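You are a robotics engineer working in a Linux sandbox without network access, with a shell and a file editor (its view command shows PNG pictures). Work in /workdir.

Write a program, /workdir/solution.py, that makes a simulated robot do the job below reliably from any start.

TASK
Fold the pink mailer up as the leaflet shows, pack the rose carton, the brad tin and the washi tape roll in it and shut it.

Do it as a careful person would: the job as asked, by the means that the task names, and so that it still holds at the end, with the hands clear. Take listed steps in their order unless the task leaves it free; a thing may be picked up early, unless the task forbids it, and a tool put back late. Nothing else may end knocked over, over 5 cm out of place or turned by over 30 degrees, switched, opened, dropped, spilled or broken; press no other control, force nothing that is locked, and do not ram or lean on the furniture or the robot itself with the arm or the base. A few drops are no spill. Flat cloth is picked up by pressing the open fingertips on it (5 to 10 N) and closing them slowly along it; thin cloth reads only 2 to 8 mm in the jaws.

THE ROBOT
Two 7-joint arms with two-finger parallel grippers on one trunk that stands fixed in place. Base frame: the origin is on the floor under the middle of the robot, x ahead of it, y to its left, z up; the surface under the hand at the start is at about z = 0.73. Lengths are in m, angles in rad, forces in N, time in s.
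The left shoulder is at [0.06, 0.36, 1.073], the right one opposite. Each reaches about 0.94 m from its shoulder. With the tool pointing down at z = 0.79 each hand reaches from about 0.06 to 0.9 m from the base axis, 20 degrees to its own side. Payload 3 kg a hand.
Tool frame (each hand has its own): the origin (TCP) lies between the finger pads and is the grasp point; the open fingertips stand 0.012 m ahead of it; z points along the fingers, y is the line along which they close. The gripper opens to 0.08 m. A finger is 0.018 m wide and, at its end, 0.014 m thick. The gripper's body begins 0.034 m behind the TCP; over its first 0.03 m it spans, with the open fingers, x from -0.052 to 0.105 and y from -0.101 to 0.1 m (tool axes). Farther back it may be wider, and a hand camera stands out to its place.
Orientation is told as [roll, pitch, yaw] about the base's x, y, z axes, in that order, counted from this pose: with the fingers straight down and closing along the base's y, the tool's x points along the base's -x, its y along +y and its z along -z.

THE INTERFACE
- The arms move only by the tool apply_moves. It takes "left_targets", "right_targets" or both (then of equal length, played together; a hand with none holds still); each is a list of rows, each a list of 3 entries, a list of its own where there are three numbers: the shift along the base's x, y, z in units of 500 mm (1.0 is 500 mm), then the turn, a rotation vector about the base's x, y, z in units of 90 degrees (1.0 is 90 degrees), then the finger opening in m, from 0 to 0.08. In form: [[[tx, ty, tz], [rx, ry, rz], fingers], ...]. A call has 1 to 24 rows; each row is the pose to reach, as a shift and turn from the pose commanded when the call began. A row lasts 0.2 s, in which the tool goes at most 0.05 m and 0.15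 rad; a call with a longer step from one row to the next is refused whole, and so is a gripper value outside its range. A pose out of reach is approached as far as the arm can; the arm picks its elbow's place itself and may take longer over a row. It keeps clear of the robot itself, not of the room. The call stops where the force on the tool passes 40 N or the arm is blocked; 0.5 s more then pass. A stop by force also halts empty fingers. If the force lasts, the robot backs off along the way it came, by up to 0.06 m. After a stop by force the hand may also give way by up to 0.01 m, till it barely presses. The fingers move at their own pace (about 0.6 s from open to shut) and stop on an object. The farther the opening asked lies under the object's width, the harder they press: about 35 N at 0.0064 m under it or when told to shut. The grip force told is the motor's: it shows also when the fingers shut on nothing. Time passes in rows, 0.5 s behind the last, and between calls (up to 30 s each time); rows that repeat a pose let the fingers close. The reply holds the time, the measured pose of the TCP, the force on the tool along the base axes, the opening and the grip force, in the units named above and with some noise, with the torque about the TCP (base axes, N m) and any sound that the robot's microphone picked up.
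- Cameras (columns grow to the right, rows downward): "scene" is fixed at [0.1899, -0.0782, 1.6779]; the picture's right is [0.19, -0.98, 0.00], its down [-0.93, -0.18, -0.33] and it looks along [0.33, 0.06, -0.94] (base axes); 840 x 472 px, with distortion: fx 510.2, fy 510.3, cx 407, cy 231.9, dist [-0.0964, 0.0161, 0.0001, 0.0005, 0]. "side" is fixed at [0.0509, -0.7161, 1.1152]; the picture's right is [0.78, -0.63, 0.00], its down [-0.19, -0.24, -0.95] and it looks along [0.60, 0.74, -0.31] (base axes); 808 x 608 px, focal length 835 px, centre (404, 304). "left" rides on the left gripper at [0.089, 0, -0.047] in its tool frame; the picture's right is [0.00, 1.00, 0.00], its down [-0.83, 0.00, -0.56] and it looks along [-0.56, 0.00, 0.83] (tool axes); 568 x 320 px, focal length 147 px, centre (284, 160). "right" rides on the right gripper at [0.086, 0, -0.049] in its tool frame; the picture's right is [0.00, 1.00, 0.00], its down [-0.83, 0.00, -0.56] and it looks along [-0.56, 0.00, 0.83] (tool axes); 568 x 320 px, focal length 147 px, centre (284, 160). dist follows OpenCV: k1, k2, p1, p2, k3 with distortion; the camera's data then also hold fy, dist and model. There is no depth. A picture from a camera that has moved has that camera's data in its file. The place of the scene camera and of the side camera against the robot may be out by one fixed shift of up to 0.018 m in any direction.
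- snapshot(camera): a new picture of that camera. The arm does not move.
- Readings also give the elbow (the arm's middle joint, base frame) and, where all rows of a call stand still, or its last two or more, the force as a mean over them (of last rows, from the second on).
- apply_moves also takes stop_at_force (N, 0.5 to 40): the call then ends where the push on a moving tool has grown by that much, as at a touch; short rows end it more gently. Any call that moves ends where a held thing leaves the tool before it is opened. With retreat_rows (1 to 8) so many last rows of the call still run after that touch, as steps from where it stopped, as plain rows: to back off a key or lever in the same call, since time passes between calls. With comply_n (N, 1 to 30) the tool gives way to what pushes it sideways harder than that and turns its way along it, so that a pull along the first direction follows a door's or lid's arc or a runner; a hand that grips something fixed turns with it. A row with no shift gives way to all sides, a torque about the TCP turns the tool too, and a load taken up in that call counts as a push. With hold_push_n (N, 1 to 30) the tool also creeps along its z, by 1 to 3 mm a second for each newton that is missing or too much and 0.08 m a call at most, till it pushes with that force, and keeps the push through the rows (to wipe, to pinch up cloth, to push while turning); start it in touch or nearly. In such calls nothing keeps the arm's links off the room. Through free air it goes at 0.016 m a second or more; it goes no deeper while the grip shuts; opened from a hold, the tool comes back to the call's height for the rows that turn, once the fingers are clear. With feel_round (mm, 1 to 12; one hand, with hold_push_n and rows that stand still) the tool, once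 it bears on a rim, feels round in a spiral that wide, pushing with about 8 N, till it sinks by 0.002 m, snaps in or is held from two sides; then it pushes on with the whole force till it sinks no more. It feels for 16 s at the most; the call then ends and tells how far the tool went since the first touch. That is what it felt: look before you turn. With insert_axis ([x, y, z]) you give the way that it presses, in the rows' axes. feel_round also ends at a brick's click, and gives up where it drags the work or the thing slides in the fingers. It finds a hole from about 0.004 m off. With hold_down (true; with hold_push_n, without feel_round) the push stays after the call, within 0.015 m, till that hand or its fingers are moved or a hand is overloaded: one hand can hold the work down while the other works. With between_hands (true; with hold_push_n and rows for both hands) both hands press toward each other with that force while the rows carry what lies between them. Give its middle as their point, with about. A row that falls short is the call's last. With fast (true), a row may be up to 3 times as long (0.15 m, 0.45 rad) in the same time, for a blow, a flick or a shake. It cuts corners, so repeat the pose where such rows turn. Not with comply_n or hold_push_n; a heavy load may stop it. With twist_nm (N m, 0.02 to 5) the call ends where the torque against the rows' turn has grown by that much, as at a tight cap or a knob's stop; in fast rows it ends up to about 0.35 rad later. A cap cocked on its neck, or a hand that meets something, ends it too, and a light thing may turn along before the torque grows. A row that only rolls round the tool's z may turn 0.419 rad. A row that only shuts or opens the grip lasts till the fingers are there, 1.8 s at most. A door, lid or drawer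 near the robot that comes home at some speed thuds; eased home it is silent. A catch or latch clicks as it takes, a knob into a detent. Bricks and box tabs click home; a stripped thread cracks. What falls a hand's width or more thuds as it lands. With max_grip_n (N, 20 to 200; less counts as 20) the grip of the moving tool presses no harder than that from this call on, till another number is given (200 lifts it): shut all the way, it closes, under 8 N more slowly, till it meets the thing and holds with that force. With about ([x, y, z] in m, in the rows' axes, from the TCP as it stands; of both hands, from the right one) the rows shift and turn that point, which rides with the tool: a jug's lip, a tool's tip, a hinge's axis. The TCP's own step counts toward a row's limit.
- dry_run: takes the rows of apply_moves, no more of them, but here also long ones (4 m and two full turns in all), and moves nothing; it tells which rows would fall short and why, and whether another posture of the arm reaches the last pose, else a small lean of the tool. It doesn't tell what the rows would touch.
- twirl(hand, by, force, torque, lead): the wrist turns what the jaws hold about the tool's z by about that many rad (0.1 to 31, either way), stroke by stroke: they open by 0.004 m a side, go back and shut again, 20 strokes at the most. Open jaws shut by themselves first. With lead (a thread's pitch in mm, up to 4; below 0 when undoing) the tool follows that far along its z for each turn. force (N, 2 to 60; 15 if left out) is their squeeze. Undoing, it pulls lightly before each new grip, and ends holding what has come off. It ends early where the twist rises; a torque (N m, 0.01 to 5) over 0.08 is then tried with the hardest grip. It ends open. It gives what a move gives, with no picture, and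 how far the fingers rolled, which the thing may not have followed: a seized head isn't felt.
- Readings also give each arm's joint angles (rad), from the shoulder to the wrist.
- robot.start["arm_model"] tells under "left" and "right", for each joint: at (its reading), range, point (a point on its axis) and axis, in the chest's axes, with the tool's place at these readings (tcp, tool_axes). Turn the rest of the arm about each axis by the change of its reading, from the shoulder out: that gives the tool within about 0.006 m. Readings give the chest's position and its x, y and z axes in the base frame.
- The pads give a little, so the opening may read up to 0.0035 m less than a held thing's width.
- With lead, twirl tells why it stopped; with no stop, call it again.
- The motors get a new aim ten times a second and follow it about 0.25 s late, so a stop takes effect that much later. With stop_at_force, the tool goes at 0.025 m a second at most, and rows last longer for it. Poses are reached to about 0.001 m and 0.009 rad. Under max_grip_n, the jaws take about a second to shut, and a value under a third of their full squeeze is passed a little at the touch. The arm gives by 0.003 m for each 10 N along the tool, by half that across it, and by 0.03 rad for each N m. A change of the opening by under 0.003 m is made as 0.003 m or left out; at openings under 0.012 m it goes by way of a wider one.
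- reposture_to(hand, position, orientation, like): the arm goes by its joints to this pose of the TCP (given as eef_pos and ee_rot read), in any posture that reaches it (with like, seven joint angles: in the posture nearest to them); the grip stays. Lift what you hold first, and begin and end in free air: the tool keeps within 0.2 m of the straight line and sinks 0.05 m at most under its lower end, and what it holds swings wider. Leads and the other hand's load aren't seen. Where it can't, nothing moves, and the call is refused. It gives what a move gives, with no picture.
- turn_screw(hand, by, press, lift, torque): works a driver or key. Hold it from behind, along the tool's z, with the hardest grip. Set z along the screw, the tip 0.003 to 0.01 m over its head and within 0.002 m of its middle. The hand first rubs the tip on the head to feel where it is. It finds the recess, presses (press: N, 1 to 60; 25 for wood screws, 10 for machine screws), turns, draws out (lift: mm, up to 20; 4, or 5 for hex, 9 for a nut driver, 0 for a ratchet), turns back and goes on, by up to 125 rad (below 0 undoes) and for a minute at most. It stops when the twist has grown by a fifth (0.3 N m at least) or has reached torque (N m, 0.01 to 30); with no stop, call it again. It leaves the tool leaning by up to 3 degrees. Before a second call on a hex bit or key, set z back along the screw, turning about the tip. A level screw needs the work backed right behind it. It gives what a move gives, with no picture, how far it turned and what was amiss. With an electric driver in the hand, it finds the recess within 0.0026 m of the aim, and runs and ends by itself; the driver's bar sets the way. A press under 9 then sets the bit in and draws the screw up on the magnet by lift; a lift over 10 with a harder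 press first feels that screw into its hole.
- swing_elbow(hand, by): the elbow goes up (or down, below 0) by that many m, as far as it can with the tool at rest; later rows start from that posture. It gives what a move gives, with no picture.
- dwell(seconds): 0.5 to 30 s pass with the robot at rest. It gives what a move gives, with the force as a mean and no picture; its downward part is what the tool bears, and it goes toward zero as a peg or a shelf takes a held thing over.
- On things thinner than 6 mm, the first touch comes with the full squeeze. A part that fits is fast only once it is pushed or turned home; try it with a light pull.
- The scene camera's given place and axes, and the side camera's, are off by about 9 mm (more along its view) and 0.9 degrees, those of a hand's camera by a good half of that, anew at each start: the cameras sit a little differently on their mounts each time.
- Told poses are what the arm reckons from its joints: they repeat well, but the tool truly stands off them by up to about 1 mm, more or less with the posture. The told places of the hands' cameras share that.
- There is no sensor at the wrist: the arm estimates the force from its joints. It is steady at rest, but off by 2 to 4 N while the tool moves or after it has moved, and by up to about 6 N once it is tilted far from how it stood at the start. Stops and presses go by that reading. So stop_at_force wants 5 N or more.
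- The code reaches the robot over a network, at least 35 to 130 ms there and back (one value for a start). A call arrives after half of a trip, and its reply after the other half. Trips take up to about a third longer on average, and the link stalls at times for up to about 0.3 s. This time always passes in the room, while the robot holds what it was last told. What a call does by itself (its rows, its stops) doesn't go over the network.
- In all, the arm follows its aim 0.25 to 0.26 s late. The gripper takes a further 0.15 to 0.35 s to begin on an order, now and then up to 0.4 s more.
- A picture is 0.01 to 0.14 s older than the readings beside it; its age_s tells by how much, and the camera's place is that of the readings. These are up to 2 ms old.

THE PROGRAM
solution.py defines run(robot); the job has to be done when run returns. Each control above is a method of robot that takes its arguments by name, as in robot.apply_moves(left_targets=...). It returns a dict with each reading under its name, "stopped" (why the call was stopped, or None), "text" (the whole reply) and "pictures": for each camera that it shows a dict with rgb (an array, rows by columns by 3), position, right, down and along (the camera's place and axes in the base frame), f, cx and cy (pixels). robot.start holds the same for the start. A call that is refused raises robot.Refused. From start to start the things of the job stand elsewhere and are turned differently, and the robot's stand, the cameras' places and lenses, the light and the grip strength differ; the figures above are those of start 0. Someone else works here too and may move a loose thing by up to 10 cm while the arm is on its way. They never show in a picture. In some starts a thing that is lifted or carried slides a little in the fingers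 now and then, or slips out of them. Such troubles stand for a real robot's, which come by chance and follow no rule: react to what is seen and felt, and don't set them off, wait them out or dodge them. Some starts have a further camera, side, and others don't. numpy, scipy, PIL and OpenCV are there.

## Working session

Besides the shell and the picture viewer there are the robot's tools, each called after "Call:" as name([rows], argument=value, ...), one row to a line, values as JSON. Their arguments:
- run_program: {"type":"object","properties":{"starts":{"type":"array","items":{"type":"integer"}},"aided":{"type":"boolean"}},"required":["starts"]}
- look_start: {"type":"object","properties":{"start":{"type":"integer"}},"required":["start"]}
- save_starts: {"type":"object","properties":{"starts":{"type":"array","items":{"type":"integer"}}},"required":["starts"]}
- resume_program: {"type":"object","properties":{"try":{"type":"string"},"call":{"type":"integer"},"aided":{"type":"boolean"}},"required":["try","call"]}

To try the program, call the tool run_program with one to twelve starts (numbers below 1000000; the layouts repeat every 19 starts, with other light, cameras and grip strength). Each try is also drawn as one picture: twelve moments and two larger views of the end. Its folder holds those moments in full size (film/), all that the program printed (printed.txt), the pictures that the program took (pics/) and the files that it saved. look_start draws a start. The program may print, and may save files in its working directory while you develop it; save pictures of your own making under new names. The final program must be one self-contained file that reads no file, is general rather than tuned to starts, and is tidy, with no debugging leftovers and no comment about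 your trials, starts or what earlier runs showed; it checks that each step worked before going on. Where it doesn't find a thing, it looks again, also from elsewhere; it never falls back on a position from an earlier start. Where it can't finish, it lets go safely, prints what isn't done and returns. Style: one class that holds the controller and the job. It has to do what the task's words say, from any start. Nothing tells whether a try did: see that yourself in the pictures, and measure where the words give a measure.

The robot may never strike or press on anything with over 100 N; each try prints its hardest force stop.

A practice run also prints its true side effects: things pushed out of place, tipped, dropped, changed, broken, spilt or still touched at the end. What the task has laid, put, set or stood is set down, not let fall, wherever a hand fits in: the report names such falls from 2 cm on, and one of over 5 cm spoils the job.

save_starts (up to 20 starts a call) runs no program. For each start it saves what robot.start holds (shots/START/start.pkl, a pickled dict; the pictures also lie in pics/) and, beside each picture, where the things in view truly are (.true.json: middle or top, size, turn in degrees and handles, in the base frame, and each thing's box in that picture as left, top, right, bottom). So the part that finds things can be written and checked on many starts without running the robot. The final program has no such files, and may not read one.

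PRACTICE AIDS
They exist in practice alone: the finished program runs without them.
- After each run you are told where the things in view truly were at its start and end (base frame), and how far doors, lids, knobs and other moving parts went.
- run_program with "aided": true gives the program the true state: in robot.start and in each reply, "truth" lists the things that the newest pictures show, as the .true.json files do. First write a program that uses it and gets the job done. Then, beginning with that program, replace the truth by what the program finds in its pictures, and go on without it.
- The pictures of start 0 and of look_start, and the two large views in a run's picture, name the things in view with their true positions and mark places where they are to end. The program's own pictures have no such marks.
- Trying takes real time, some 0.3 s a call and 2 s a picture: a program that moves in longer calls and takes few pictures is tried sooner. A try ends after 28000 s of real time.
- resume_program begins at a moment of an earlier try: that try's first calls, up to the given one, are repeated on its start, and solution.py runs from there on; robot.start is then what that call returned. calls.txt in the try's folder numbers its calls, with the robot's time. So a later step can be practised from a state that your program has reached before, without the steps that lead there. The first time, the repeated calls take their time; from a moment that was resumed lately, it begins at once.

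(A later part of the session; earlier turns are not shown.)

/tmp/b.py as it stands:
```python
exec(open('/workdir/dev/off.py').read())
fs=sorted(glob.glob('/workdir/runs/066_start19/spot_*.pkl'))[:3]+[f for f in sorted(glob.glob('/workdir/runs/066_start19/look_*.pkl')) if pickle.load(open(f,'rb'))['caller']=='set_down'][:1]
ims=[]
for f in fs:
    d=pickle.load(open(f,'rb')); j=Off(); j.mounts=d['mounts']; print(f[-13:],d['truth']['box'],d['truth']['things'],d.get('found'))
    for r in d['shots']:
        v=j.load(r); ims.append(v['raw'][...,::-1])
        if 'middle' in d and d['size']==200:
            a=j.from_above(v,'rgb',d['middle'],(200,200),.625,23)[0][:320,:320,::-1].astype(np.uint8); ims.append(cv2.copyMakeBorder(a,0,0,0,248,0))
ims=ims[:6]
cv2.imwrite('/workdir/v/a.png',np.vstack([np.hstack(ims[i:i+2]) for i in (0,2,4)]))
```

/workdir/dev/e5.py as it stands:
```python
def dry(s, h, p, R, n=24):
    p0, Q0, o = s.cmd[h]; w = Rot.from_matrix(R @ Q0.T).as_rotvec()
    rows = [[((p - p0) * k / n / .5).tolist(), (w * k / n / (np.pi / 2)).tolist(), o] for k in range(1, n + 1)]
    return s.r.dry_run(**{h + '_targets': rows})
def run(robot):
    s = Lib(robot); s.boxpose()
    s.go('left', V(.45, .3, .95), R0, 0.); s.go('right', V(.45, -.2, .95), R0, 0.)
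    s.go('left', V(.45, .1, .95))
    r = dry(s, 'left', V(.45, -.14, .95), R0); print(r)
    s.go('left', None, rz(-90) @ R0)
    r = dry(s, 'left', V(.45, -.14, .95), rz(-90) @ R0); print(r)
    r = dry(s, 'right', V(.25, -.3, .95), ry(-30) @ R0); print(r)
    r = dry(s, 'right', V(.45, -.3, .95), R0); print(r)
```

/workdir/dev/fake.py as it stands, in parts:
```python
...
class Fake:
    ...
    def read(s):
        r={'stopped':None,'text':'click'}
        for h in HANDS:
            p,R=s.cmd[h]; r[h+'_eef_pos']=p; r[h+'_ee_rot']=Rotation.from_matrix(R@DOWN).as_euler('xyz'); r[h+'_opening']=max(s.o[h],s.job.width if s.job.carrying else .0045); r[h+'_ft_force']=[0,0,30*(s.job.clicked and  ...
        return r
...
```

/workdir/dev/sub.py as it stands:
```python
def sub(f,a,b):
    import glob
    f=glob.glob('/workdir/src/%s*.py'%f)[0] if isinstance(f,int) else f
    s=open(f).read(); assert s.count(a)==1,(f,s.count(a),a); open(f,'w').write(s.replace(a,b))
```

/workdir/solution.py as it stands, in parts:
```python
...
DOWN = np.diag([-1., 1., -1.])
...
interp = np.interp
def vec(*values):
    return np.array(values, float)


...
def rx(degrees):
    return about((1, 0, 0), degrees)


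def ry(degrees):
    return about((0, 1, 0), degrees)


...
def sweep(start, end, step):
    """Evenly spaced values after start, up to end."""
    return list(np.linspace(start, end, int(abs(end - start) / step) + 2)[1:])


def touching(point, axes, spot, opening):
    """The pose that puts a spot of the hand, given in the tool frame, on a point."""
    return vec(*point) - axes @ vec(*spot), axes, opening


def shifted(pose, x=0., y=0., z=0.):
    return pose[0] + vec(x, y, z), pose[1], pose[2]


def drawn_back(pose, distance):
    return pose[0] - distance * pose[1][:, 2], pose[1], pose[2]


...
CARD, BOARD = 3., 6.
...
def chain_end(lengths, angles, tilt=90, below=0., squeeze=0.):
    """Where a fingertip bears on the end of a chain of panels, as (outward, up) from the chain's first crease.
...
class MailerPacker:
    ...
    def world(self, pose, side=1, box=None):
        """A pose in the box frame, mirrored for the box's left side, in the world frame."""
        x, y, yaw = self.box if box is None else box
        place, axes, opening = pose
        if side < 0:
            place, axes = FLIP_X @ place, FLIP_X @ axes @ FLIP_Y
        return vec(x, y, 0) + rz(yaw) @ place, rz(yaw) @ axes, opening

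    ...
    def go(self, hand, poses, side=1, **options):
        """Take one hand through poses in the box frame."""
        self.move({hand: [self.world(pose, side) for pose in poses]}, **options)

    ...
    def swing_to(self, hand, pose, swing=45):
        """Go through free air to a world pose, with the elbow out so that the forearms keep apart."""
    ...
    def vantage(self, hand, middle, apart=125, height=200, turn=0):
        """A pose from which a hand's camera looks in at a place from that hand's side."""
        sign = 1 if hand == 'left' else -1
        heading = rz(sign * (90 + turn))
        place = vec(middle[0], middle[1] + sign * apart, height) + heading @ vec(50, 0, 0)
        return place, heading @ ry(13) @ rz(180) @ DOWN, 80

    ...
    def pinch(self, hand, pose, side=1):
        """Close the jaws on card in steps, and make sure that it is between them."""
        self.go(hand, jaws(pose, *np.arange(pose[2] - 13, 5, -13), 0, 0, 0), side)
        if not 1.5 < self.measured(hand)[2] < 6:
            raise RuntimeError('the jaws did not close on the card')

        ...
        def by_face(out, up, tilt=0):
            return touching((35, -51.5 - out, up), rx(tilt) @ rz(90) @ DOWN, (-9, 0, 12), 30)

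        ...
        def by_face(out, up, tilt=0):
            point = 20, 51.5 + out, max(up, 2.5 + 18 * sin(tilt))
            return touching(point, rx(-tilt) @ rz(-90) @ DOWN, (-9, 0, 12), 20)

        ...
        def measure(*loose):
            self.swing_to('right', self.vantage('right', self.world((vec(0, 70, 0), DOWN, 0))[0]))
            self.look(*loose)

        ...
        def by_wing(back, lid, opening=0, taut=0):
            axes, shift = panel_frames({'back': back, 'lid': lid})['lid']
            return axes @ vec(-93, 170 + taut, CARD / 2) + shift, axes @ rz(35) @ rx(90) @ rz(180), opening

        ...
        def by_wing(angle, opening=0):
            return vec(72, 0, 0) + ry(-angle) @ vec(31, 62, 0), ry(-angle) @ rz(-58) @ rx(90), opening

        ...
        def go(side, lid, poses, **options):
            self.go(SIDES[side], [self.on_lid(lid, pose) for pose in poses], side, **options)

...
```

```bash
cd /workdir; p(){ sed -n "$2p" runs/$1/solution.py | cut -c1-150; }; p 077_start160 1001; p 073_start126 998; p 071_start109 991; p 077_start164 1499; p 071_start117 1438; p 077_start162 1084; p 073_start126 1177; grep -n '==\|STOP' runs/073_start126/log.txt | cut -c1-70 | sed -n 3,22p; for s in 178 183 182 177; do echo "## $s"; awk '$1>75 && $1<(s==177?420:215) {d=$2-t; printf "%s ", ($4=="snapshot"?"S"$1:($4=="reposture_to"?"R":"") sprintf("%.1f",d))} {t=$2}' s=$s runs/079_start$s/calls.txt; echo; done
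```

```text
            self.go('right', [by_edge(*chain_end(LID_CHAIN, (a, 1.15 * a, .35 * a), 0, 0, interp(a, (10, 22), (2, 5))))
            self.go('right', [by_edge(*chain_end(LID_CHAIN, (a, 1.15 * a, .35 * a), 0, 0, interp(a, (10, 22), (2, 5))))
            self.go('right', [by_edge(*chain_end(LID_CHAIN, (a, 1.15 * a, .35 * a), 0, 0, interp(a, (10, 22), (2, 5))))
            self.go('right', [shoving(lid, 8, 10, 105), shoving(lid, 8, 10), shoving(lid, 0, 8)], step=30)
            self.go('right', [shoving(angle) for angle in [lid] + sweep(lid, half, 5.3)])
        self.go(hand, [at_back(angle) for angle in sweep(-20, 170, 6) + [170] * 3 + sweep(170, 75, 10)], side)
        self.go(hand, [tucking(heading) for heading in sweep(180, 248, 4) + sweep(248, 270, 2) + [270] * 2], side)
9:== #77 t=118 raise the back wall
11:   #105 STOP stopped in row 8 (left hand): the force on the tool pa
15:== #124 t=176 raise the back wall
22:== #179 t=254 raise the back wall
27:== #215 t=302 raise the back wall
30:== #248 t=359 fold the right ears in
34:== #275 t=413 fold the left ears in
38:== #306 t=471 raise the left wall
41:== #328 t=499 raise the right wall
45:== #361 t=543 roll the right wall in
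49:   #389 STOP stopped in row 2 (left hand): the force on the tool pa
51:   #391 STOP stopped in row 4 (right hand): the held thing left the
52:   #392 STOP stopped in row 3 (right hand): the held thing left the
53:   #393 STOP stopped in row 7 (left hand): the force on the tool pa
57:== #418 t=621 roll the left wall in
60:   #436 STOP stopped in row 16 (left hand): the held thing left the
61:   #437 STOP stopped in row 7 (left hand): the held thing left the 
64:== #459 t=677 set the box out
66:== #467 t=688 pack the rose carton
72:== #503 t=730 pack the brad tin
## 178
0.8 0.7 0.8 0.7 0.8 4.7 3.1 1.8 4.1 4.2 4.7 1.6 1.5 R2.0 1.3 R1.9 0.7 S93 S94 S95 R1.9 0.7 S98 S99 S100 4.0 0.7 0.8 0.7 0.8 0.7 0.8 R2.8 1.6 3.7 1.4 0.7 0.8 0.7 0.8 0.7 0.8 0.7 0.8 0.7 0.8 3.1 3.0 2.1 R2.7 1.3 S127 S128 S129 R1.4 1.4 1.4 2.5 5.4 5.3 1.8 R1.2 1.3 S139 S140 S141 R1.6 1.3 1.4 2.3 4.8 4.7 2.0 R1.2 1.4 S151 S152 S153 R3.6 0.7 1.8 3.5 4.2 4.2 3.9 1.2 0.7 3.0 0.7 2.4 1.1 R1.7 0.8 R3.0 1.2 S171 S172 S173 R1.5 0.7 R0.9 0.7 R3.0 1.3 S180 S181 S182 1.7 1.8 1.2 4.1 1.0 S188 S189 S190 R1.7 1.3 2.7 5.2 5.4 2.6 5.2 4.9 1.2 R3.8 1.3 S202 S203 S204 1.5 3.1 R1.9 1.4 R2.2 1.2 S211 S212 S213 1.7 
## 183
R1.8 0.8 S78 S79 S80 R2.6 0.8 S83 S84 S85 4.0 0.8 0.8 0.8 0.8 0.9 0.8 0.8 R2.8 1.5 3.9 1.4 0.8 3.0 0.8 2.5 1.2 R1.8 0.8 R2.9 1.3 S107 S108 S109 R1.5 0.9 R0.9 0.8 R1.6 0.8 S116 S117 S118 4.0 0.8 0.8 0.8 0.8 0.8 0.9 R2.9 1.3 3.9 1.4 0.8 0.8 0.8 0.9 0.8 0.9 0.7 3.3 3.0 2.4 R2.7 1.3 S142 S143 S144 R1.4 1.5 2.2 2.4 4.0 3.9 3.8 1.8 R1.5 1.3 S155 S156 S157 R4.1 0.8 1.8 2.9 5.4 5.4 1.6 1.7 2.6 4.0 3.2 1.0 0.8 R1.0 0.9 R3.8 1.3 S175 S176 S177 R3.6 1.4 S180 S181 S182 1.8 2.1 1.3 4.5 1.0 S188 S189 S190 R1.7 1.3 2.8 5.3 5.0 2.8 5.2 5.0 1.2 R3.8 1.4 S202 S203 S204 1.7 4.2 R2.2 1.5 R2.1 1.4 S211 S212 S213 1.8 
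## 182
S76 R3.8 1.3 S79 S80 S81 1.8 2.3 2.2 1.0 S86 S87 S88 1.1 3.2 R3.0 1.5 R1.6 0.8 S95 S96 S97 4.0 0.8 0.8 0.8 0.8 0.8 0.8 R2.8 1.5 3.8 1.6 0.8 0.8 0.8 1.6 0.8 0.8 0.8 3.2 3.0 2.3 R2.7 1.3 S121 S122 S123 R1.4 1.4 1.4 2.6 4.0 3.9 4.0 1.8 R1.1 1.3 S134 S135 S136 R3.9 0.8 1.8 3.0 5.3 5.2 1.6 1.6 2.6 4.1 2.3 1.0 0.8 R1.2 0.8 R3.7 1.3 S154 S155 S156 R3.9 1.3 S159 S160 S161 1.9 1.4 0.8 2.4 0.8 3.0 1.0 R3.3 1.4 R1.0 0.9 S173 S174 S175 R1.4 0.8 R0.9 0.8 R3.4 1.3 S182 S183 S184 1.8 1.8 1.4 4.4 1.0 S190 S191 S192 R1.7 1.3 2.8 5.2 5.5 2.7 5.2 5.0 1.2 R3.2 1.3 S204 S205 S206 1.6 3.2 R2.4 1.3 R1.8 1.3 S213 S214 
## 177
0.8 0.7 0.8 0.8 0.8 0.8 4.7 3.2 1.8 4.2 4.1 4.7 1.6 1.5 R2.2 1.4 R1.8 0.7 S94 S95 S96 R2.5 0.8 S99 S100 S101 3.9 0.8 0.7 0.8 0.8 0.7 0.8 R2.8 1.4 3.7 1.6 0.8 0.7 0.8 0.8 0.7 0.9 0.7 0.8 0.7 0.8 3.2 3.0 2.3 R2.7 1.3 S128 S129 S130 R1.4 1.3 1.5 2.5 4.0 3.8 3.7 1.8 R1.3 1.3 S141 S142 S143 R1.7 1.3 1.4 2.3 4.0 3.8 3.9 2.1 R1.2 1.3 S154 S155 S156 1.3 2.5 0.9 2.6 1.3 R2.4 0.9 R1.2 0.8 S166 S167 S168 R1.3 0.8 R0.8 0.8 R2.4 0.7 S175 S176 S177 4.0 0.7 0.8 0.7 0.8 0.8 R2.0 2.0 1.4 2.6 4.0 3.7 3.0 0.8 2.7 1.5 2.7 1.3 R2.4 0.7 R1.6 1.2 S200 S201 S202 R1.3 0.8 R0.7 0.8 R2.4 0.7 S209 S210 S211 3.9 0.8 0.7 0.8 0.7 0.8 0.8 0.7 R3.4 0.7 1.8 2.7 4.3 4.4 4.2 1.5 1.6 2.6 3.9 2.4 1.0 0.8 R1.1 0.7 R3.8 1.2 S238 S239 S240 R3.8 1.2 S243 S244 S245 1.7 1.9 1.3 4.3 1.0 S251 S252 S253 R1.7 1.3 2.7 5.4 5.5 2.5 5.2 5.0 1.1 R3.7 1.3 S265 S266 S267 1.6 3.1 R2.3 1.3 R2.0 1.3 S274 S275 S276 1.8 1.8 1.2 1.6 1.0 S282 S283 S284 R1.5 1.3 2.8 5.2 5.6 2.6 5.3 5.0 1.3 R2.8 1.3 S296 S297 S298 0.9 1.2 1.1 S302 S303 S304 R2.8 0.8 1.6 1.4 1.8 1.9 3.2 3.2 1.3 0.8 1.0 R2.7 0.7 S318 S319 S320 1.3 3.0 R1.4 1.3 R2.2 1.3 S327 S328 S329 1.8 2.3 1.2 1.8 0.9 S335 S336 S337 R2.2 0.7 1.6 1.1 1.8 2.0 3.2 3.1 1.4 0.8 0.9 R2.1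 0.8 S351 S352 S353 1.0 1.0 S356 S357 S358 R2.6 1.5 4.0 1.4 1.1 3.0 R1.4 1.3 S367 S368 S369 4.1 0.7 0.8 0.8 0.7 0.8 0.7 0.8 3.1 0.8 2.9 1.3 3.0 1.1 R1.2 0.8 R2.6 0.7 S388 S389 S390 R1.6 0.8 R0.8 0.7 R3.0 1.2 S397 S398 S399 1.8 2.4 2.1 0.9 S404 S405 S406 R2.5 1.3 4.0 1.3 1.4 3.1 R1.3 1.4 S415 S416 S417 3.6 0.8 
```

```bash
cd /workdir; cp solution.py /tmp/solution_v9_final.py; cat /tmp/e4.py > /tmp/e5.py; cat >> /tmp/e5.py <<'E'
sub(1,"sweep(4, -depth, .8)","sweep(4, -depth, .45)")
sub(5,"""            tilt = interp(angle, (25, 60, 90, 140), (0, 15, 22, 22))
            return by_face(*chain_end([52.5], [angle], tilt, interp(angle, (15, 65, 140), (9, 10, 7))), tilt)""",
"""            tilt = interp(angle, (25, 60, 90, 140), (0, 15, 22, 26))
            return by_face(*chain_end([52.5], [angle], tilt, interp(angle, (15, 65, 140), (9, 10, 12))), tilt)""")
sub(5,"touching((-15, 29, CARD), rx(-17)","touching((-15, 32, CARD), rx(-17)")
sub(5,"""        def measure(*loose):
            self.swing_to('right', self.vantage('right', self.world((vec(0, 70, 0), DOWN, 0))[0]))
""","""        def measure(apart, height, *loose):
            self.swing_to('right', self.vantage('right', self.world((vec(0, 70, 0), DOWN, 0))[0], apart, height))
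""")
sub(5,"measure('lid')","measure(125, 200, 'lid')")
sub(5,"measure('back', 'lid')","measure(25, 250, 'back', 'lid')")
sub(5,'''"""Lift the lid's far end by friction, then push it on till the back wall stays a little up."""''',
'''"""Lift the lid's far end by friction, then push it on till it stays up, at its own crease or the wall's."""''')
sub(5,"""(lid + 3, min(lid, 10), -10, -100))""","""(lid, min(lid, 10), -10, -100))""")
sub(5,"""        def wing_is_low():
            return by_wing(self.folds['back'], self.folds['lid'])[0][2] < 65
""",'''        def entry():
            """The lid's angle in the grip: as it stands, or as much steeper as keeps the hand off the table."""
            return max(self.folds['lid'] + 3, 59 - 1.4 * self.folds['back'])

        def wing_is_low():
            return entry() > self.folds['lid'] + 23
''')
sub(5,"""        back, lid = self.folds['back'], self.folds['lid']
        self.swing_to('right', self.world(shifted(drawn_back(by_wing(back, lid + 8, 80), 90), z=20)))
        self.go('right', [drawn_back(by_wing(back, lid + 5, 80), 50), by_wing(back, lid + 3, 80)], step=20)
        self.pinch('right', by_wing(back, lid + 3, 80))
""","""        back, lid = self.folds['back'], entry()
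        ahead = max(self.folds['lid'] + 5, lid)
        self.swing_to('right', self.world(shifted(drawn_back(by_wing(back, ahead + 3, 80), 90), z=20)))
        self.go('right', [drawn_back(by_wing(back, ahead, 80), 50), by_wing(back, lid, 80)], step=20)
        self.pinch('right', by_wing(back, lid, 80))
""")
sub(5,"ry(interp(angle, (45, 110), (0, 12)))","ry(interp(angle, (45, 110, 150), (0, 12, 18)))")
sub(6,"ry(78) @ DOWN","ry(81) @ DOWN")
E
cat /tmp/e4.py; python3 /tmp/e5.py; diff -r src src_v9 | grep -c '^<'; awk 'length>120' src/*.py; python3 dev/fake.py 480 180 -450 480 -60 -120 F L 2>&1 | cut -c1-150 | grep -v 'roll_side'
```

```text
import sys,re; sys.path.insert(0,'/workdir/dev')
from sub import sub
def between(f,a,b,new):
    import glob
    f=glob.glob('/workdir/src/%s*.py'%f)[0]; s=open(f).read(); assert s.count(a)==1,(a,s.count(a)); i=s.index(a); j=s.index(b,i) if b else len(s); open(f,'w').write(s[:i]+new+s[j:])
22
find                       t= 15 [ 480.  -60. -120.] (0.21, 'right', 4) arm 228 hand 99 err 0 
      leaflet (25, '  | ')
turn the blank             t= 44 [ 480.  -60. -180.] (0.28, 'right', 4) arm 120 hand 99 err 0 
      leaflet (219, 'turn_blank:935 > drive:921  | self.move({hand: [in_corner(side, *stop) for stop in stops] for side, hand in ha')
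raise the front wall       t= 95 [ 480.  -60. -180.] (0.46, 'right', 4) arm 66 hand 10 err 0 
      leaflet (94, "raise_front:968  | self.go('left', [pushing(angle) for angle in angles] + [by_face(50, 130)])")
      ! hand 19.34 r:block l:body2 raise_front:962  | self.meet_edge('left', by_edge(51, low), vec(0, 1, 0))
      ! hand 9.99 l:body2 r:block raise_front:964  | self.go('left', arc + [by_edge(48, 47), by_edge(70, 50)])
      ! hand 10.03 l:block r:block raise_front:968  | self.go('left', [pushing(angle) for angle in angles] + [by_face(50, 130)])
raise the back wall        t=191 [ 480.  -60. -180.] (0.37, 'right', 4) arm 103 hand 18 err 0 
      leaflet (202, "raise_back:1057  | self.go('right', jaws(by_wing(83, -40), 50, 50, 50) + [drawn_back(by_wing(83, -4")
      ! hand 22.68 r:f-0 l:body2 raise_back:1051  | self.go('right', [hauling(a) for a in sweep(back, 145, 3) + [145] * 2]
      ! hand 17.76 l:body2 r:f-0 raise_back:1053 > let_up:822  | self.lift(hand, 18, step=4)
      ! hand 18.12 r:body l:body2 raise_back:1054  | self.go('left', [shifted(hold, y=-10, z=45), shifted(hold, y=-130, z=110)])
fold the right ears in     t=239 [495. -60. -90.] (0.28, 'right', 6) arm 52 hand -0 err 0 
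      leaflet (160, 'fold_ears:1084 > present:896 > hold_front:853  | self.go(hand, [drawn_back(entry, 70), entry, grip], side, step=25)')
      ! hand -0.12 l:block r:body2 fold_ears:1088  | self.go(hand, [at_back(angle) for angle in sweep(-20, 170, 6) + [170] * 3 + swee
      ! hand 23.47 l:block r:body2 fold_ears:1089  | self.go(hand, [shifted(at_back(75, 6), z=70), shifted(at_front(-20, 6), z=70), a
      ! hand 17.08 l:block r:body fold_ears:1090  | self.go(hand, [at_front(angle) for angle in sweep(-20, 171, 6) + [171] * 3 + swe
fold the left ears in      t=292 [ 495. -110.  -90.] (0.25, 'left', 6) arm 101 hand -0 err 0 
      leaflet (119, 'fold_ears:1087  | self.go(hand, [shifted(behind, x=50, z=21), behind, at_back(-20)], side, step=15')
      ! hand -0.12 r:block l:body2 fold_ears:1088  | self.go(hand, [at_back(angle) for angle in sweep(-20, 170, 6) + [170] * 3 + swee
      ! hand 23.47 r:block l:body2 fold_ears:1089  | self.go(hand, [shifted(at_back(75, 6), z=70), shifted(at_front(-20, 6), z=70), a
      ! hand 17.08 r:block l:body fold_ears:1090  | self.go(hand, [at_front(angle) for angle in sweep(-20, 171, 6) + [171] * 3 + swe
raise the left wall        t=319 [ 495. -105.  -90.] (0.43, 'left', 4) arm 170 hand 45 err 0 
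      leaflet (10, 'raise_side:1113 > move_holder:836  | self.move({SIDES[-self.holder]: [self.world(pose, self.holder, self.grip_box) fo')
raise the right wall       t=361 [495. -60. -90.] (0.36, 'right', 4) arm 170 hand 45 err 0 
      leaflet (10, 'raise_side:1113 > move_holder:836  | self.move({SIDES[-self.holder]: [self.world(pose, self.holder, self.grip_box) fo')
roll the right wall in     t=420 [495. -60. -90.] (0.4, 'right', 4) arm 103 hand 19 err 0 
roll the left wall in      t=464 [ 495. -105.  -90.] (0.37, 'right', 4) arm 98 hand 2 err 0 
set the box out            t=473 [465. -60. -90.] (0.37, 'right', 4) arm 237 hand 191 err 0 
      leaflet (23, 'put_back:891 > carry:881  | self.move(paths, step=25)')
pack the rose carton       t=510 [465. -60. -90.] (0.41, 'right', 4) arm 75 hand 41 err 0 
      leaflet (173, "pack:1369 > stow:1340 > pick_up:1286  | if self.lower('left', grasp) > 3:")
pack the brad tin          t=537 [465. -60. -90.] (0.41, 'right', 4) arm 83 hand 31 err 0 
      leaflet (90, "pack:1369 > stow:1340 > pick_up:1288  | self.move({'left': jaws(grasp, 0, 0)}, max_grip_n=20)")
pack the washi tape roll   t=563 [465. -60. -90.] (0.41, 'right', 4) arm 86 hand 42 err 0 
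      leaflet (97, "pack:1369 > stow:1340 > pick_up:1286  | if self.lower('left', grasp) > 3:")
fold the flaps             t=636 [465. -60. -90.] (0.25, 'right', 6) arm 86 hand 57 err 0 
      leaflet (181, 'fold_flaps:1442 > crease_tuck:1416 > together:1401  | self.move({SIDES[side]: [self.world(self.on_lid(*pair), side) for pair in p
shut the lid               t=705 [465. -60. -90.] (0.41, 'right', 4) arm 63 hand 9 err 0 
      leaflet (204, "shut_lid:1526 > tuck_in:1513  | self.go('right', [shoving(lid, 8, 10, 105), shoving(lid, 8, 10), shoving(lid, 0,")
      ! hand 9.27 l:cam r:block shut_lid:1526 > tuck_in:1515  | self.go('right', [astride(46, 0, -92, 70), astride(46, 30, -94, 69), astride(46,
      ! hand 9.19 l:cam r:block shut_lid:1526 > tuck_in:1517  | self.go('right', [wedging(interp(a, (38, 114), (46, 54)), a) for a in [38] + swe
      ! hand 9.19 l:cam r:block shut_lid:1526 > tuck_in:1518  | self.go('right', [wedging(a, interp(a, (65, 70), (114, 108))) for a in sweep(54,
      ! hand 9.19 l:cam r:block shut_lid:1526 > tuck_in:1519  | self.go('right', [astride(71, 44, -44), astride(72, 50, -56), astride(74, 50, -7
      ! hand 9.19 l:cam r:block shut_lid:1526 > tuck_in:1520 > unpin_box:1468  | self.go('left', [self.on_wall(58)], -1, step=4)
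      ! hand 16.94 l:cam r:block shut_lid:1526 > tuck_in:1520 > unpin_box:1469  | self.go('left', [self.on_wall(62, 110)], -1, step=10)
      ! hand 15.57 l:body2 r:block shut_lid:1536 > stand_back:792  | self.swing_to(hand, self.vantage(hand, (max(self.box[0], 400), self.box[1])), 40
open the lid again         t=737 [465. -60. -90.] (0.41, 'right', 4) arm 145 hand 44 err 0 
      leaflet (77, "reopen_lid:1480  | self.go('right', [by_end(first, 20)] + [by_end(lid) for lid in [first] + sweep(f")
shut the lid               t=784 [465. -60. -90.] (0.41, 'right', 4) arm 63 hand 9 err 0 
      leaflet (204, "shut_lid:1526 > tuck_in:1513  | self.go('right', [shoving(lid, 8, 10, 105), shoving(lid, 8, 10), shoving(lid, 0,")
      ! hand 9.27 l:cam r:block shut_lid:1526 > tuck_in:1515  | self.go('right', [astride(46, 0, -92, 70), astride(46, 30, -94, 69), astride(46,
      ! hand 9.19 l:cam r:block shut_lid:1526 > tuck_in:1517  | self.go('right', [wedging(interp(a, (38, 114), (46, 54)), a) for a in [38] + swe
      ! hand 9.19 l:cam r:block shut_lid:1526 > tuck_in:1518  | self.go('right', [wedging(a, interp(a, (65, 70), (114, 108))) for a in sweep(54,
      ! hand 9.19 l:cam r:block shut_lid:1526 > tuck_in:1519  | self.go('right', [astride(71, 44, -44), astride(72, 50, -56), astride(74, 50, -7
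      ! hand 9.19 l:cam r:block shut_lid:1526 > tuck_in:1520 > unpin_box:1468  | self.go('left', [self.on_wall(58)], -1, step=4)
      ! hand 16.94 l:cam r:block shut_lid:1526 > tuck_in:1520 > unpin_box:1469  | self.go('left', [self.on_wall(62, 110)], -1, step=10)
      ! hand 15.57 l:body2 r:block shut_lid:1536 > stand_back:792  | self.swing_to(hand, self.vantage(hand, (max(self.box[0], 400), self.box[1])), 40
The mailer is folded, packed and shut.
```

```bash
cd /workdir && ls && ls runs | tail -15 && diff -r src src_v9 | head -200
```

```text
dev
pics
runs
shots
solution.py
src
src_v1
src_v2
src_v3
src_v4
src_v5
src_v6
src_v7
src_v8
src_v9
start0
v
078_start164
078_start166
078_start167
079_start172
079_start173
079_start174
079_start175
079_start176
079_start177
079_start178
079_start179
079_start180
079_start181
079_start182
079_start183
diff -r src/1_geometry.py src_v9/1_geometry.py
87c87
<     return [shifted(pose, z=height) for height in [40, 22, 12, 7, 4] + sweep(4, -depth, .45)]
---
>     return [shifted(pose, z=height) for height in [40, 22, 12, 7, 4] + sweep(4, -depth, .8)]
diff -r src/5_fold.py src_v9/5_fold.py
167,168c167,168
<             tilt = interp(angle, (25, 60, 90, 140), (0, 15, 22, 26))
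<             return by_face(*chain_end([52.5], [angle], tilt, interp(angle, (15, 65, 140), (9, 10, 12))), tilt)
---
>             tilt = interp(angle, (25, 60, 90, 140), (0, 15, 22, 22))
>             return by_face(*chain_end([52.5], [angle], tilt, interp(angle, (15, 65, 140), (9, 10, 7))), tilt)
171c171
<             return touching((-15, 32, CARD), rx(-17) @ rz(-90) @ DOWN, (8, 0, 11.5), 80)
---
>             return touching((-15, 29, CARD), rx(-17) @ rz(-90) @ DOWN, (8, 0, 11.5), 80)
193c193
<         """Lift the lid's far end by friction, then push it on till it stays up, at its own crease or the wall's."""
---
>         """Lift the lid's far end by friction, then push it on till the back wall stays a little up."""
207,208c207,208
<         def measure(apart, height, *loose):
<             self.swing_to('right', self.vantage('right', self.world((vec(0, 70, 0), DOWN, 0))[0], apart, height))
---
>         def measure(*loose):
>             self.swing_to('right', self.vantage('right', self.world((vec(0, 70, 0), DOWN, 0))[0]))
222c222
<             measure(125, 200, 'lid')
---
>             measure('lid')
234c234
<         measure(25, 250, 'back', 'lid')
---
>         measure('back', 'lid')
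243c243
<             trailing = interp(angle, (back, max(back + 1, 70), 90, 145), (lid, min(lid, 10), -10, -100))
---
>             trailing = interp(angle, (back, max(back + 1, 70), 90, 145), (lid + 3, min(lid, 10), -10, -100))
246,249d245
<         def entry():
<             """The lid's angle in the grip: as it stands, or as much steeper as keeps the hand off the table."""
<             return max(self.folds['lid'] + 3, 59 - 1.4 * self.folds['back'])
< 
251c247
<             return entry() > self.folds['lid'] + 23
---
>             return by_wing(self.folds['back'], self.folds['lid'])[0][2] < 65
264,268c260,263
<         back, lid = self.folds['back'], entry()
<         ahead = max(self.folds['lid'] + 5, lid)
<         self.swing_to('right', self.world(shifted(drawn_back(by_wing(back, ahead + 3, 80), 90), z=20)))
<         self.go('right', [drawn_back(by_wing(back, ahead, 80), 50), by_wing(back, lid, 80)], step=20)
<         self.pinch('right', by_wing(back, lid, 80))
---
>         back, lid = self.folds['back'], self.folds['lid']
>         self.swing_to('right', self.world(shifted(drawn_back(by_wing(back, lid + 8, 80), 90), z=20)))
>         self.go('right', [drawn_back(by_wing(back, lid + 5, 80), 50), by_wing(back, lid + 3, 80)], step=20)
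>         self.pinch('right', by_wing(back, lid + 3, 80))
292c287
<             axes = (ry(interp(angle, (45, 110, 150), (0, 12, 18))) @ rz(interp(angle, (15, 75, 135), (0, -75, -85)))
---
>             axes = (ry(interp(angle, (45, 110), (0, 12))) @ rz(interp(angle, (15, 75, 135), (0, -75, -85)))
diff -r src/6_shut.py src_v9/6_shut.py
248c248
<         return touching((x, -17, height), ry(81) @ DOWN, (-8.7, 0, 11.7), 38)
---
>         return touching((x, -17, height), ry(78) @ DOWN, (-8.7, 0, 11.7), 38)
```

```bash
cd /workdir && cp -r src src_v10 && cp solution.py /tmp/solution_current_check.py && cmp solution.py /tmp/solution_v9_final.py && echo same && sed -n 185,300p src/5_fold.py
```

```text
same
        angles = sweep(15, 153, 4) + [153] * 3 + sweep(153, 60, 8)
        self.go('left', [pushing(angle) for angle in angles] + [by_face(50, 130)])
        self.let_up('right')
        self.folds.update({'front': 77, 'left front ear': -10, 'right front ear': -10})
        self.stand_back(*HANDS)
        self.look('front')

    def prop_lid(self):
        """Lift the lid's far end by friction, then push it on till it stays up, at its own crease or the wall's."""
        def by_edge(out, up):
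            return touching((20, 51.5 + out, up), DOWN, (0, -14, 12), 0)

        def by_face(out, up, tilt=0):
            point = 20, 51.5 + out, max(up, 2.5 + 18 * sin(tilt))
            return touching(point, rx(-tilt) @ rz(-90) @ DOWN, (-9, 0, 12), 20)

        def propping(angle):
            bend = interp(angle - self.folds['back'], (0, 20, 70), (0, 14, 38))
            shape = angle, self.folds['lid'] + bend, self.folds['tuck'] + bend / 4
            tilt = interp(chain_end(LID_CHAIN, shape)[1], (16, 34, 60), (0, 20, 28))
            return by_face(*chain_end(LID_CHAIN, shape, tilt, 25), tilt)

        def measure(apart, height, *loose):
            self.swing_to('right', self.vantage('right', self.world((vec(0, 70, 0), DOWN, 0))[0], apart, height))
            self.look(*loose)

        def end_is_down():
            return on_panel('tuck', self.folds, (0, 250, 0))[2] < 9

        if end_is_down():
            self.swing_to('right', self.world(by_edge(205, 170)))
            low = self.feel_table({'right': self.world(by_edge(205, 0))})['right'] + .3
            self.meet_edge('right', by_edge(196.6, low), vec(0, -1, 0))
            self.go('right', [by_edge(*chain_end(LID_CHAIN, (a, 1.15 * a, .35 * a), 0, 0, interp(a, (10, 22), (2, 5))))
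                              for a in sweep(0, 12, 1) + sweep(12, 22, 2) + sweep(22, 5, 3)])
            self.go('right', [by_edge(215, 35), by_edge(215, 150)], step=20)
            felt, self.folds['lid'] = self.box.copy(), 12
            measure(125, 200, 'lid')
            if end_is_down():
                raise RuntimeError('the end of the lid did not come up')
            if self.lies_at(felt, 7, 7, 3):
                self.box = felt
        first = self.folds['back']
        self.swing_to('right', self.world(shifted(propping(first), y=25, z=120)))
        self.go('right', [shifted(propping(first), y=14, z=20)], step=30)
        self.go('right', [shifted(propping(first), y=12), propping(first)], step=4)
        self.go('right', [propping(angle) for angle in sweep(first, first + 12, 1) + sweep(first + 12, 65, 1.5)])
        self.go('right', [by_face(40, 182, 28), by_face(110, 190, 28)], step=30)
        self.folds.update(back=31, lid=18)
        measure(25, 250, 'back', 'lid')

    def raise_back(self):
        """Prop the lid up, take it by a wing and bend the back wall well past upright."""
        def by_wing(back, lid, opening=0, taut=0):
            axes, shift = panel_frames({'back': back, 'lid': lid})['lid']
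            return axes @ vec(-93, 170 + taut, CARD / 2) + shift, axes @ rz(35) @ rx(90) @ rz(180), opening

        def hauling(angle):
            trailing = interp(angle, (back, max(back + 1, 70), 90, 145), (lid, min(lid, 10), -10, -100))
            return by_wing(angle, trailing, 0, interp(angle, (45, 65, 100, 125), (0, 3.5, 3.5, 0)))

        def entry():
            """The lid's angle in the grip: as it stands, or as much steeper as keeps the hand off the table."""
            return max(self.folds['lid'] + 3, 59 - 1.4 * self.folds['back'])

        def wing_is_low():
            return entry() > self.folds['lid'] + 23

        hold = touching((25, -27, CARD), rx(17) @ rz(90) @ DOWN, (8, 0, 11.5), 80)
        if not self.lies_at(self.blank_spot('back'), 35, 20, 20):
            self.put_back(self.blank_spot('back'), 1)
        self.swing_to('left', self.world(shifted(hold, y=-30, z=130)))
        self.look()
        self.pin_down('left', hold, 19)
        for _ in range(2):
            if wing_is_low():
                self.prop_lid()
        if wing_is_low():
            raise RuntimeError('the lid did not stay up')
        back, lid = self.folds['back'], entry()
        ahead = max(self.folds['lid'] + 5, lid)
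        self.swing_to('right', self.world(shifted(drawn_back(by_wing(back, ahead + 3, 80), 90), z=20)))
        self.go('right', [drawn_back(by_wing(back, ahead, 80), 50), by_wing(back, lid, 80)], step=20)
        self.pinch('right', by_wing(back, lid, 80))
        self.go('right', [hauling(a) for a in sweep(back, 145, 3) + [145] * 2]
                + [by_wing(145, a) for a in sweep(-100, -70, 6)])
        self.let_up('left')
        self.go('left', [shifted(hold, y=-10, z=45), shifted(hold, y=-130, z=110)])
        self.go('right', [by_wing(a, -70) for a in sweep(145, 164, 3) + [164] * 3])
        self.go('right', [by_wing(a, interp(a, (83, 164), (-40, -70))) for a in sweep(164, 83, 5)])
        self.go('right', jaws(by_wing(83, -40), 50, 50, 50) + [drawn_back(by_wing(83, -40, 50), 90)])
        self.folds.update({'back': 79, 'lid': -46, 'left back ear': -14, 'right back ear': -14})
        self.lift('right', 50)
        self.stand_back(*HANDS)
        self.look('back', 'lid')

    def fold_ears(self, side):
        """Sweep this side's two ears in, well past square."""
        def bearing(axes, normal, half, reach):
            facing = np.clip(4 * normal @ axes, -1, 1)
            return 9 * facing[0], half + reach * facing[1], 12

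        def at_back(angle, gap=0):
            wall = interp(angle, (-20, 20, 90, 160), (self.folds['back'], 87, 86, 84))
            frame, shift = panel_frames({'back': wall, 'right back ear': angle})['right back ear']
            spot = vec(interp(angle, (0, 60), (116, 114)), interp(angle, (45, 110), (77.5, 70)), -gap)
            opening = interp(angle, (15, 45, 90), (60, 36, 24))
            axes = (ry(interp(angle, (45, 110, 150), (0, 12, 18))) @ rz(interp(angle, (15, 75, 135), (0, -75, -85)))
                    @ ry(interp(angle, (0, 30, 75, 110, 150), (30, 28, 12, 10, 16))) @ rz(180) @ DOWN)
            return touching(frame @ spot + shift, axes, bearing(axes, frame[:, 2], -opening / 2 - 7, 7), opening)

        def at_front(angle, gap=0):
            frame, shift = panel_frames({'front': 88, 'right front ear': angle})['right front ear']
            axes = ry(interp(angle, (90, 160), (15, 22))) @ rz(100) @ DOWN
            return touching(frame @ vec(113, -77.5, -gap) + shift, axes, bearing(axes, frame[:, 2], 0, 14), 0)
```

```bash
cd /workdir && python3 dev/b.py aided && python3 -c "import ast;ast.parse(open('solution.py').read())" && wc -l solution.py
```

```text
1749 solution.py
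```

Call:
run_program(starts=[173,176,177,178,181,180,182,156,163,167,126,162], aided=true)

```text
start 173: the program ran to its end; ended at 911 s after 608 calls; force stops 2, the hardest at 40 N; side effects: none; picture: runs/080_start173/film.png
truly, at the start (base frame, m): pink mailer middle [0.393, -0.012, 0.731], turned -97.0 degrees; rose carton middle [0.567, 0.254, 0.746], turned -95.0 degrees; pink mailer inside top [0.397, -0.012, 0.733], turned -97.0 degrees; brad tin middle [0.479, 0.271, 0.746], turned -101.0 degrees; washi tape roll middle [0.39, 0.288, 0.746], turned -101.0 degrees; small project board middle [0.479, 0.271, 0.733], turned -101.0 degrees; pink mailer back wall middle [0.47, -0.021, 0.731], turned to -0.0 degrees (shut 90.0, open 0.0); pink mailer lid middle [0.546, -0.031, 0.731], turned to -0.0 degrees (shut 90.0, open 0.0); pink mailer right back ear middle [0.456, -0.123, 0.731], turned to 0.0 degrees (shut 90.0, open 0.0); pink mailer right lid wing middle [0.535, -0.121, 0.731], turned to 0.0 degrees (shut 90.0, open 0.0); pink mailer right outer wall middle [0.379, -0.121, 0.731], turned to -0.0 degrees (shut 90.0, open 0.0); pink mailer left back ear middle [0.481, 0.08, 0.731], turned to 0.0 degrees (shut 90.0, open 0.0); pink mailer left lid wing middle [0.558, 0.059, 0.731], turned to 0.0 degrees (shut 90.0, open 0.0); pink mailer tuck flap middle [0.618, -0.04, 0.731], turned to -0.0 degrees (shut 90.0, open 0.0); pink mailer right wall top middle [0.375, -0.15, 0.731], turned to -0.0 degrees (shut 90.0, open 0.0); pink mailer left outer wall middle [0.406, 0.098, 0.731], turned to -0.0 degrees (shut 90.0, open 0.0)
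truly, at the end (base frame, m): pink mailer middle [0.469, -0.056, 0.732], turned -89.0 degrees; rose carton middle [0.487, -0.018, 0.744], turned 2.0 degrees; pink mailer inside top [0.473, -0.056, 0.733], turned -89.0 degrees; brad tin middle [0.495, -0.079, 0.743], turned -102.0 degrees; washi tape roll middle [0.454, -0.062, 0.743], turned -101.0 degrees; pink mailer left wall top middle [0.468, 0.024, 0.784], turned to 94.9 degrees (shut 90.0, open 0.0); pink mailer right wall top middle [0.471, -0.137, 0.785], turned to 90.2 degrees (shut 90.0, open 0.0); pink mailer left outer wall middle [0.468, 0.027, 0.758], turned to 89.5 degrees (shut 90.0, open 0.0); pink mailer right outer wall middle [0.471, -0.14, 0.758], turned to 89.5 degrees (shut 90.0, open 0.0); pink mailer left lid wing middle [0.469, 0.012, 0.763], turned to 100.9 degrees (shut 90.0, open 0.0); pink mailer left inner wall middle [0.468, 0.02, 0.758], turned to 84.3 degrees (shut 90.0, open 0.0); pink mailer left front ear middle [0.438, 0.023, 0.757], turned to 89.4 degrees (shut 90.0, open 0.0); pink mailer right inner wall middle [0.471, -0.133, 0.759], turned to 89.1 degrees (shut 90.0, open 0.0); pink mailer left back ear middle [0.496, 0.024, 0.756], turned to 89.4 degrees (shut 90.0, open 0.0); pink mailer right lid wing middle [0.472, -0.124, 0.764], turned to 103.3 degrees (shut 90.0, open 0.0); pink mailer right front ear middle [0.442, -0.137, 0.757], turned to 89.4 degrees (shut 90.0, open 0.0)
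truly, parts that move: pink mailer back wall turns from 90 (shut) to 0 (open) degrees: -0 at the start, -0 to 149.1 on the way, 91.2 at the end; pink mailer lid turns from 90 (shut) to 0 (open) degrees: -0 at the start, -64.9 to 91.5 on the way, 91.5 at the end; pink mailer right back ear turns from 90 (shut) to 0 (open) degrees: 0 at the start, -11.3 to 115.4 on the way, 89.4 at the end; pink mailer right lid wing turns from 90 (shut) to 0 (open) degrees: 0 at the start, -0.3 to 172 on the way, 103.3 at the end; pink mailer right outer wall turns from 90 (shut) to 0 (open) degrees: -0 at the start, -0.1 to 90.6 on the way, 89.5 at the end; pink mailer left back ear turns from 90 (shut) to 0 (open) degrees: 0 at the start, -27.1 to 114.4 on the way, 89.4 at the end; pink mailer left lid wing turns from 90 (shut) to 0 (open) degrees: 0 at the start, -1.5 to 172 on the way, 100.9 at the end; pink mailer tuck flap turns from 90 (shut) to 0 (open) degrees: -0 at the start, -0 to 108.2 on the way, 88 at the end
The mailer is folded, packed and shut.

start 176: the program ran to its end; ended at 916 s after 621 calls; force stops 0; side effects: none; picture: runs/080_start176/film.png
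truly, at the start (base frame, m): pink mailer middle [0.463, -0.127, 0.731], turned -36.0 degrees; rose carton middle [0.62, 0.23, 0.746], turned -84.0 degrees; pink mailer inside top [0.465, -0.124, 0.733], turned -36.0 degrees; brad tin middle [0.53, 0.23, 0.746], turned -90.0 degrees; washi tape roll middle [0.44, 0.231, 0.746], turned -90.0 degrees; small project board middle [0.53, 0.23, 0.733], turned -90.0 degrees; pink mailer right outer wall middle [0.552, -0.192, 0.731], turned to -0.0 degrees (shut 90.0, open 0.0); pink mailer back wall middle [0.509, -0.064, 0.731], turned to -0.0 degrees (shut 90.0, open 0.0); pink mailer front wall middle [0.417, -0.19, 0.731], turned to 0.0 degrees (shut 90.0, open 0.0); pink mailer right wall top middle [0.576, -0.21, 0.731], turned to -0.0 degrees (shut 90.0, open 0.0); pink mailer right back ear middle [0.591, -0.126, 0.731], turned to 0.0 degrees (shut 90.0, open 0.0); pink mailer right front ear middle [0.5, -0.249, 0.731], turned to -0.0 degrees (shut 90.0, open 0.0); pink mailer right inner wall middle [0.599, -0.227, 0.731], turned to -0.0 degrees (shut 90.0, open 0.0); pink mailer left outer wall middle [0.374, -0.062, 0.731], turned to -0.0 degrees (shut 90.0, open 0.0); pink mailer lid middle [0.554, -0.002, 0.731], turned to -0.0 degrees (shut 90.0, open 0.0); pink mailer right lid wing middle [0.628, -0.056, 0.731], turned to 0.0 degrees (shut 90.0, open 0.0)
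truly, at the end (base frame, m): pink mailer middle [0.465, -0.055, 0.731], turned -85.0 degrees; rose carton middle [0.481, -0.016, 0.743], turned 6.0 degrees; pink mailer inside top [0.469, -0.054, 0.733], turned -85.0 degrees; brad tin middle [0.491, -0.078, 0.743], turned -86.0 degrees; washi tape roll middle [0.448, -0.061, 0.743], turned -86.0 degrees; pink mailer left wall top middle [0.457, 0.025, 0.784], turned to 94.8 degrees (shut 90.0, open 0.0); pink mailer right wall top middle [0.472, -0.135, 0.785], turned to 90.3 degrees (shut 90.0, open 0.0); pink mailer left outer wall middle [0.457, 0.028, 0.758], turned to 89.5 degrees (shut 90.0, open 0.0); pink mailer left lid wing middle [0.459, 0.016, 0.763], turned to 93.4 degrees (shut 90.0, open 0.0); pink mailer left inner wall middle [0.457, 0.021, 0.758], turned to 84.4 degrees (shut 90.0, open 0.0); pink mailer left back ear middle [0.486, 0.028, 0.756], turned to 89.4 degrees (shut 90.0, open 0.0); pink mailer right outer wall middle [0.473, -0.138, 0.758], turned to 89.5 degrees (shut 90.0, open 0.0); pink mailer right front ear middle [0.443, -0.137, 0.757], turned to 89.4 degrees (shut 90.0, open 0.0); pink mailer left front ear middle [0.428, 0.022, 0.757], turned to 89.4 degrees (shut 90.0, open 0.0); pink mailer right inner wall middle [0.472, -0.131, 0.759], turned to 88.9 degrees (shut 90.0, open 0.0); pink mailer right lid wing middle [0.472, -0.122, 0.764], turned to 103.2 degrees (shut 90.0, open 0.0)
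truly, parts that move: pink mailer right outer wall turns from 90 (shut) to 0 (open) degrees: -0 at the start, -0 to 90.6 on the way, 89.5 at the end; pink mailer back wall turns from 90 (shut) to 0 (open) degrees: -0 at the start, -0 to 148.4 on the way, 91.2 at the end; pink mailer front wall turns from 90 (shut) to 0 (open) degrees: 0 at the start, -0.1 to 145.1 on the way, 89.3 at the end; pink mailer right wall top turns from 90 (shut) to 0 (open) degrees: -0 at the start, -0 to 98.2 on the way, 90.3 at the end; pink mailer right back ear turns from 90 (shut) to 0 (open) degrees: 0 at the start, -10.1 to 115.1 on the way, 89.4 at the end; pink mailer right front ear turns from 90 (shut) to 0 (open) degrees: -0 at the start, -22.4 to 114.6 on the way, 89.4 at the end; pink mailer right inner wall turns from 90 (shut) to 0 (open) degrees: -0 at the start, -0 to 104.1 on the way, 88.9 at the end; pink mailer left outer wall turns from 90 (shut) to 0 (open) degrees: -0 at the start, -0 to 90.5 on the way, 89.5 at the end
The mailer is folded, packed and shut.

start 177: the program ran to its end; ended at 812 s after 557 calls; force stops 0; side effects: none; picture: runs/080_start177/film.png
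truly, at the start (base frame, m): pink mailer middle [0.463, -0.129, 0.731], turned -77.0 degrees; rose carton middle [0.435, 0.184, 0.746], turned 128.0 degrees; pink mailer inside top [0.467, -0.128, 0.733], turned -77.0 degrees; brad tin middle [0.511, 0.231, 0.746], turned 122.0 degrees; washi tape roll middle [0.588, 0.279, 0.746], turned 122.0 degrees; pink mailer right lid wing middle [0.635, -0.182, 0.731], turned to 0.0 degrees (shut 90.0, open 0.0); pink mailer lid middle [0.614, -0.094, 0.731], turned to -0.0 degrees (shut 90.0, open 0.0); pink mailer right back ear middle [0.561, -0.211, 0.731], turned to 0.0 degrees (shut 90.0, open 0.0); mailer leaflet middle [0.855, -0.101, 0.863], turned -95.0 degrees; pink mailer tuck flap middle [0.684, -0.077, 0.731], turned to -0.0 degrees (shut 90.0, open 0.0); pink mailer back wall middle [0.539, -0.111, 0.731], turned to -0.0 degrees (shut 90.0, open 0.0); small project board middle [0.511, 0.231, 0.733], turned 122.0 degrees; pink mailer right outer wall middle [0.488, -0.236, 0.731], turned to -0.0 degrees (shut 90.0, open 0.0); pink mailer right wall top middle [0.495, -0.265, 0.731], turned to -0.0 degrees (shut 90.0, open 0.0); pink mailer left lid wing middle [0.594, -0.005, 0.731], turned to 0.0 degrees (shut 90.0, open 0.0); pink mailer right inner wall middle [0.502, -0.293, 0.731], turned to -0.0 degrees (shut 90.0, open 0.0)
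truly, at the end (base frame, m): pink mailer middle [0.471, -0.116, 0.732], turned -92.0 degrees; rose carton middle [0.492, -0.078, 0.744], turned 178.0 degrees; pink mailer inside top [0.475, -0.116, 0.733], turned -92.0 degrees; brad tin middle [0.494, -0.141, 0.743], turned 119.0 degrees; washi tape roll middle [0.455, -0.119, 0.743], turned 119.0 degrees; pink mailer right wall top middle [0.468, -0.196, 0.785], turned to 89.7 degrees (shut 90.0, open 0.0); pink mailer left wall top middle [0.473, -0.036, 0.784], turned to 94.9 degrees (shut 90.0, open 0.0); pink mailer right outer wall middle [0.468, -0.199, 0.758], turned to 89.5 degrees (shut 90.0, open 0.0); pink mailer left outer wall middle [0.473, -0.033, 0.758], turned to 89.5 degrees (shut 90.0, open 0.0); pink mailer left lid wing middle [0.474, -0.045, 0.763], turned to 91.8 degrees (shut 90.0, open 0.0); pink mailer right inner wall middle [0.468, -0.192, 0.759], turned to 89.5 degrees (shut 90.0, open 0.0); pink mailer left front ear middle [0.444, -0.035, 0.757], turned to 89.4 degrees (shut 90.0, open 0.0); pink mailer right lid wing middle [0.469, -0.184, 0.764], turned to 103.3 degrees (shut 90.0, open 0.0); pink mailer left inner wall middle [0.473, -0.04, 0.758], turned to 84.3 degrees (shut 90.0, open 0.0); pink mailer right front ear middle [0.438, -0.195, 0.757], turned to 89.4 degrees (shut 90.0, open 0.0); pink mailer right back ear middle [0.497, -0.197, 0.756], turned to 89.4 degrees (shut 90.0, open 0.0)
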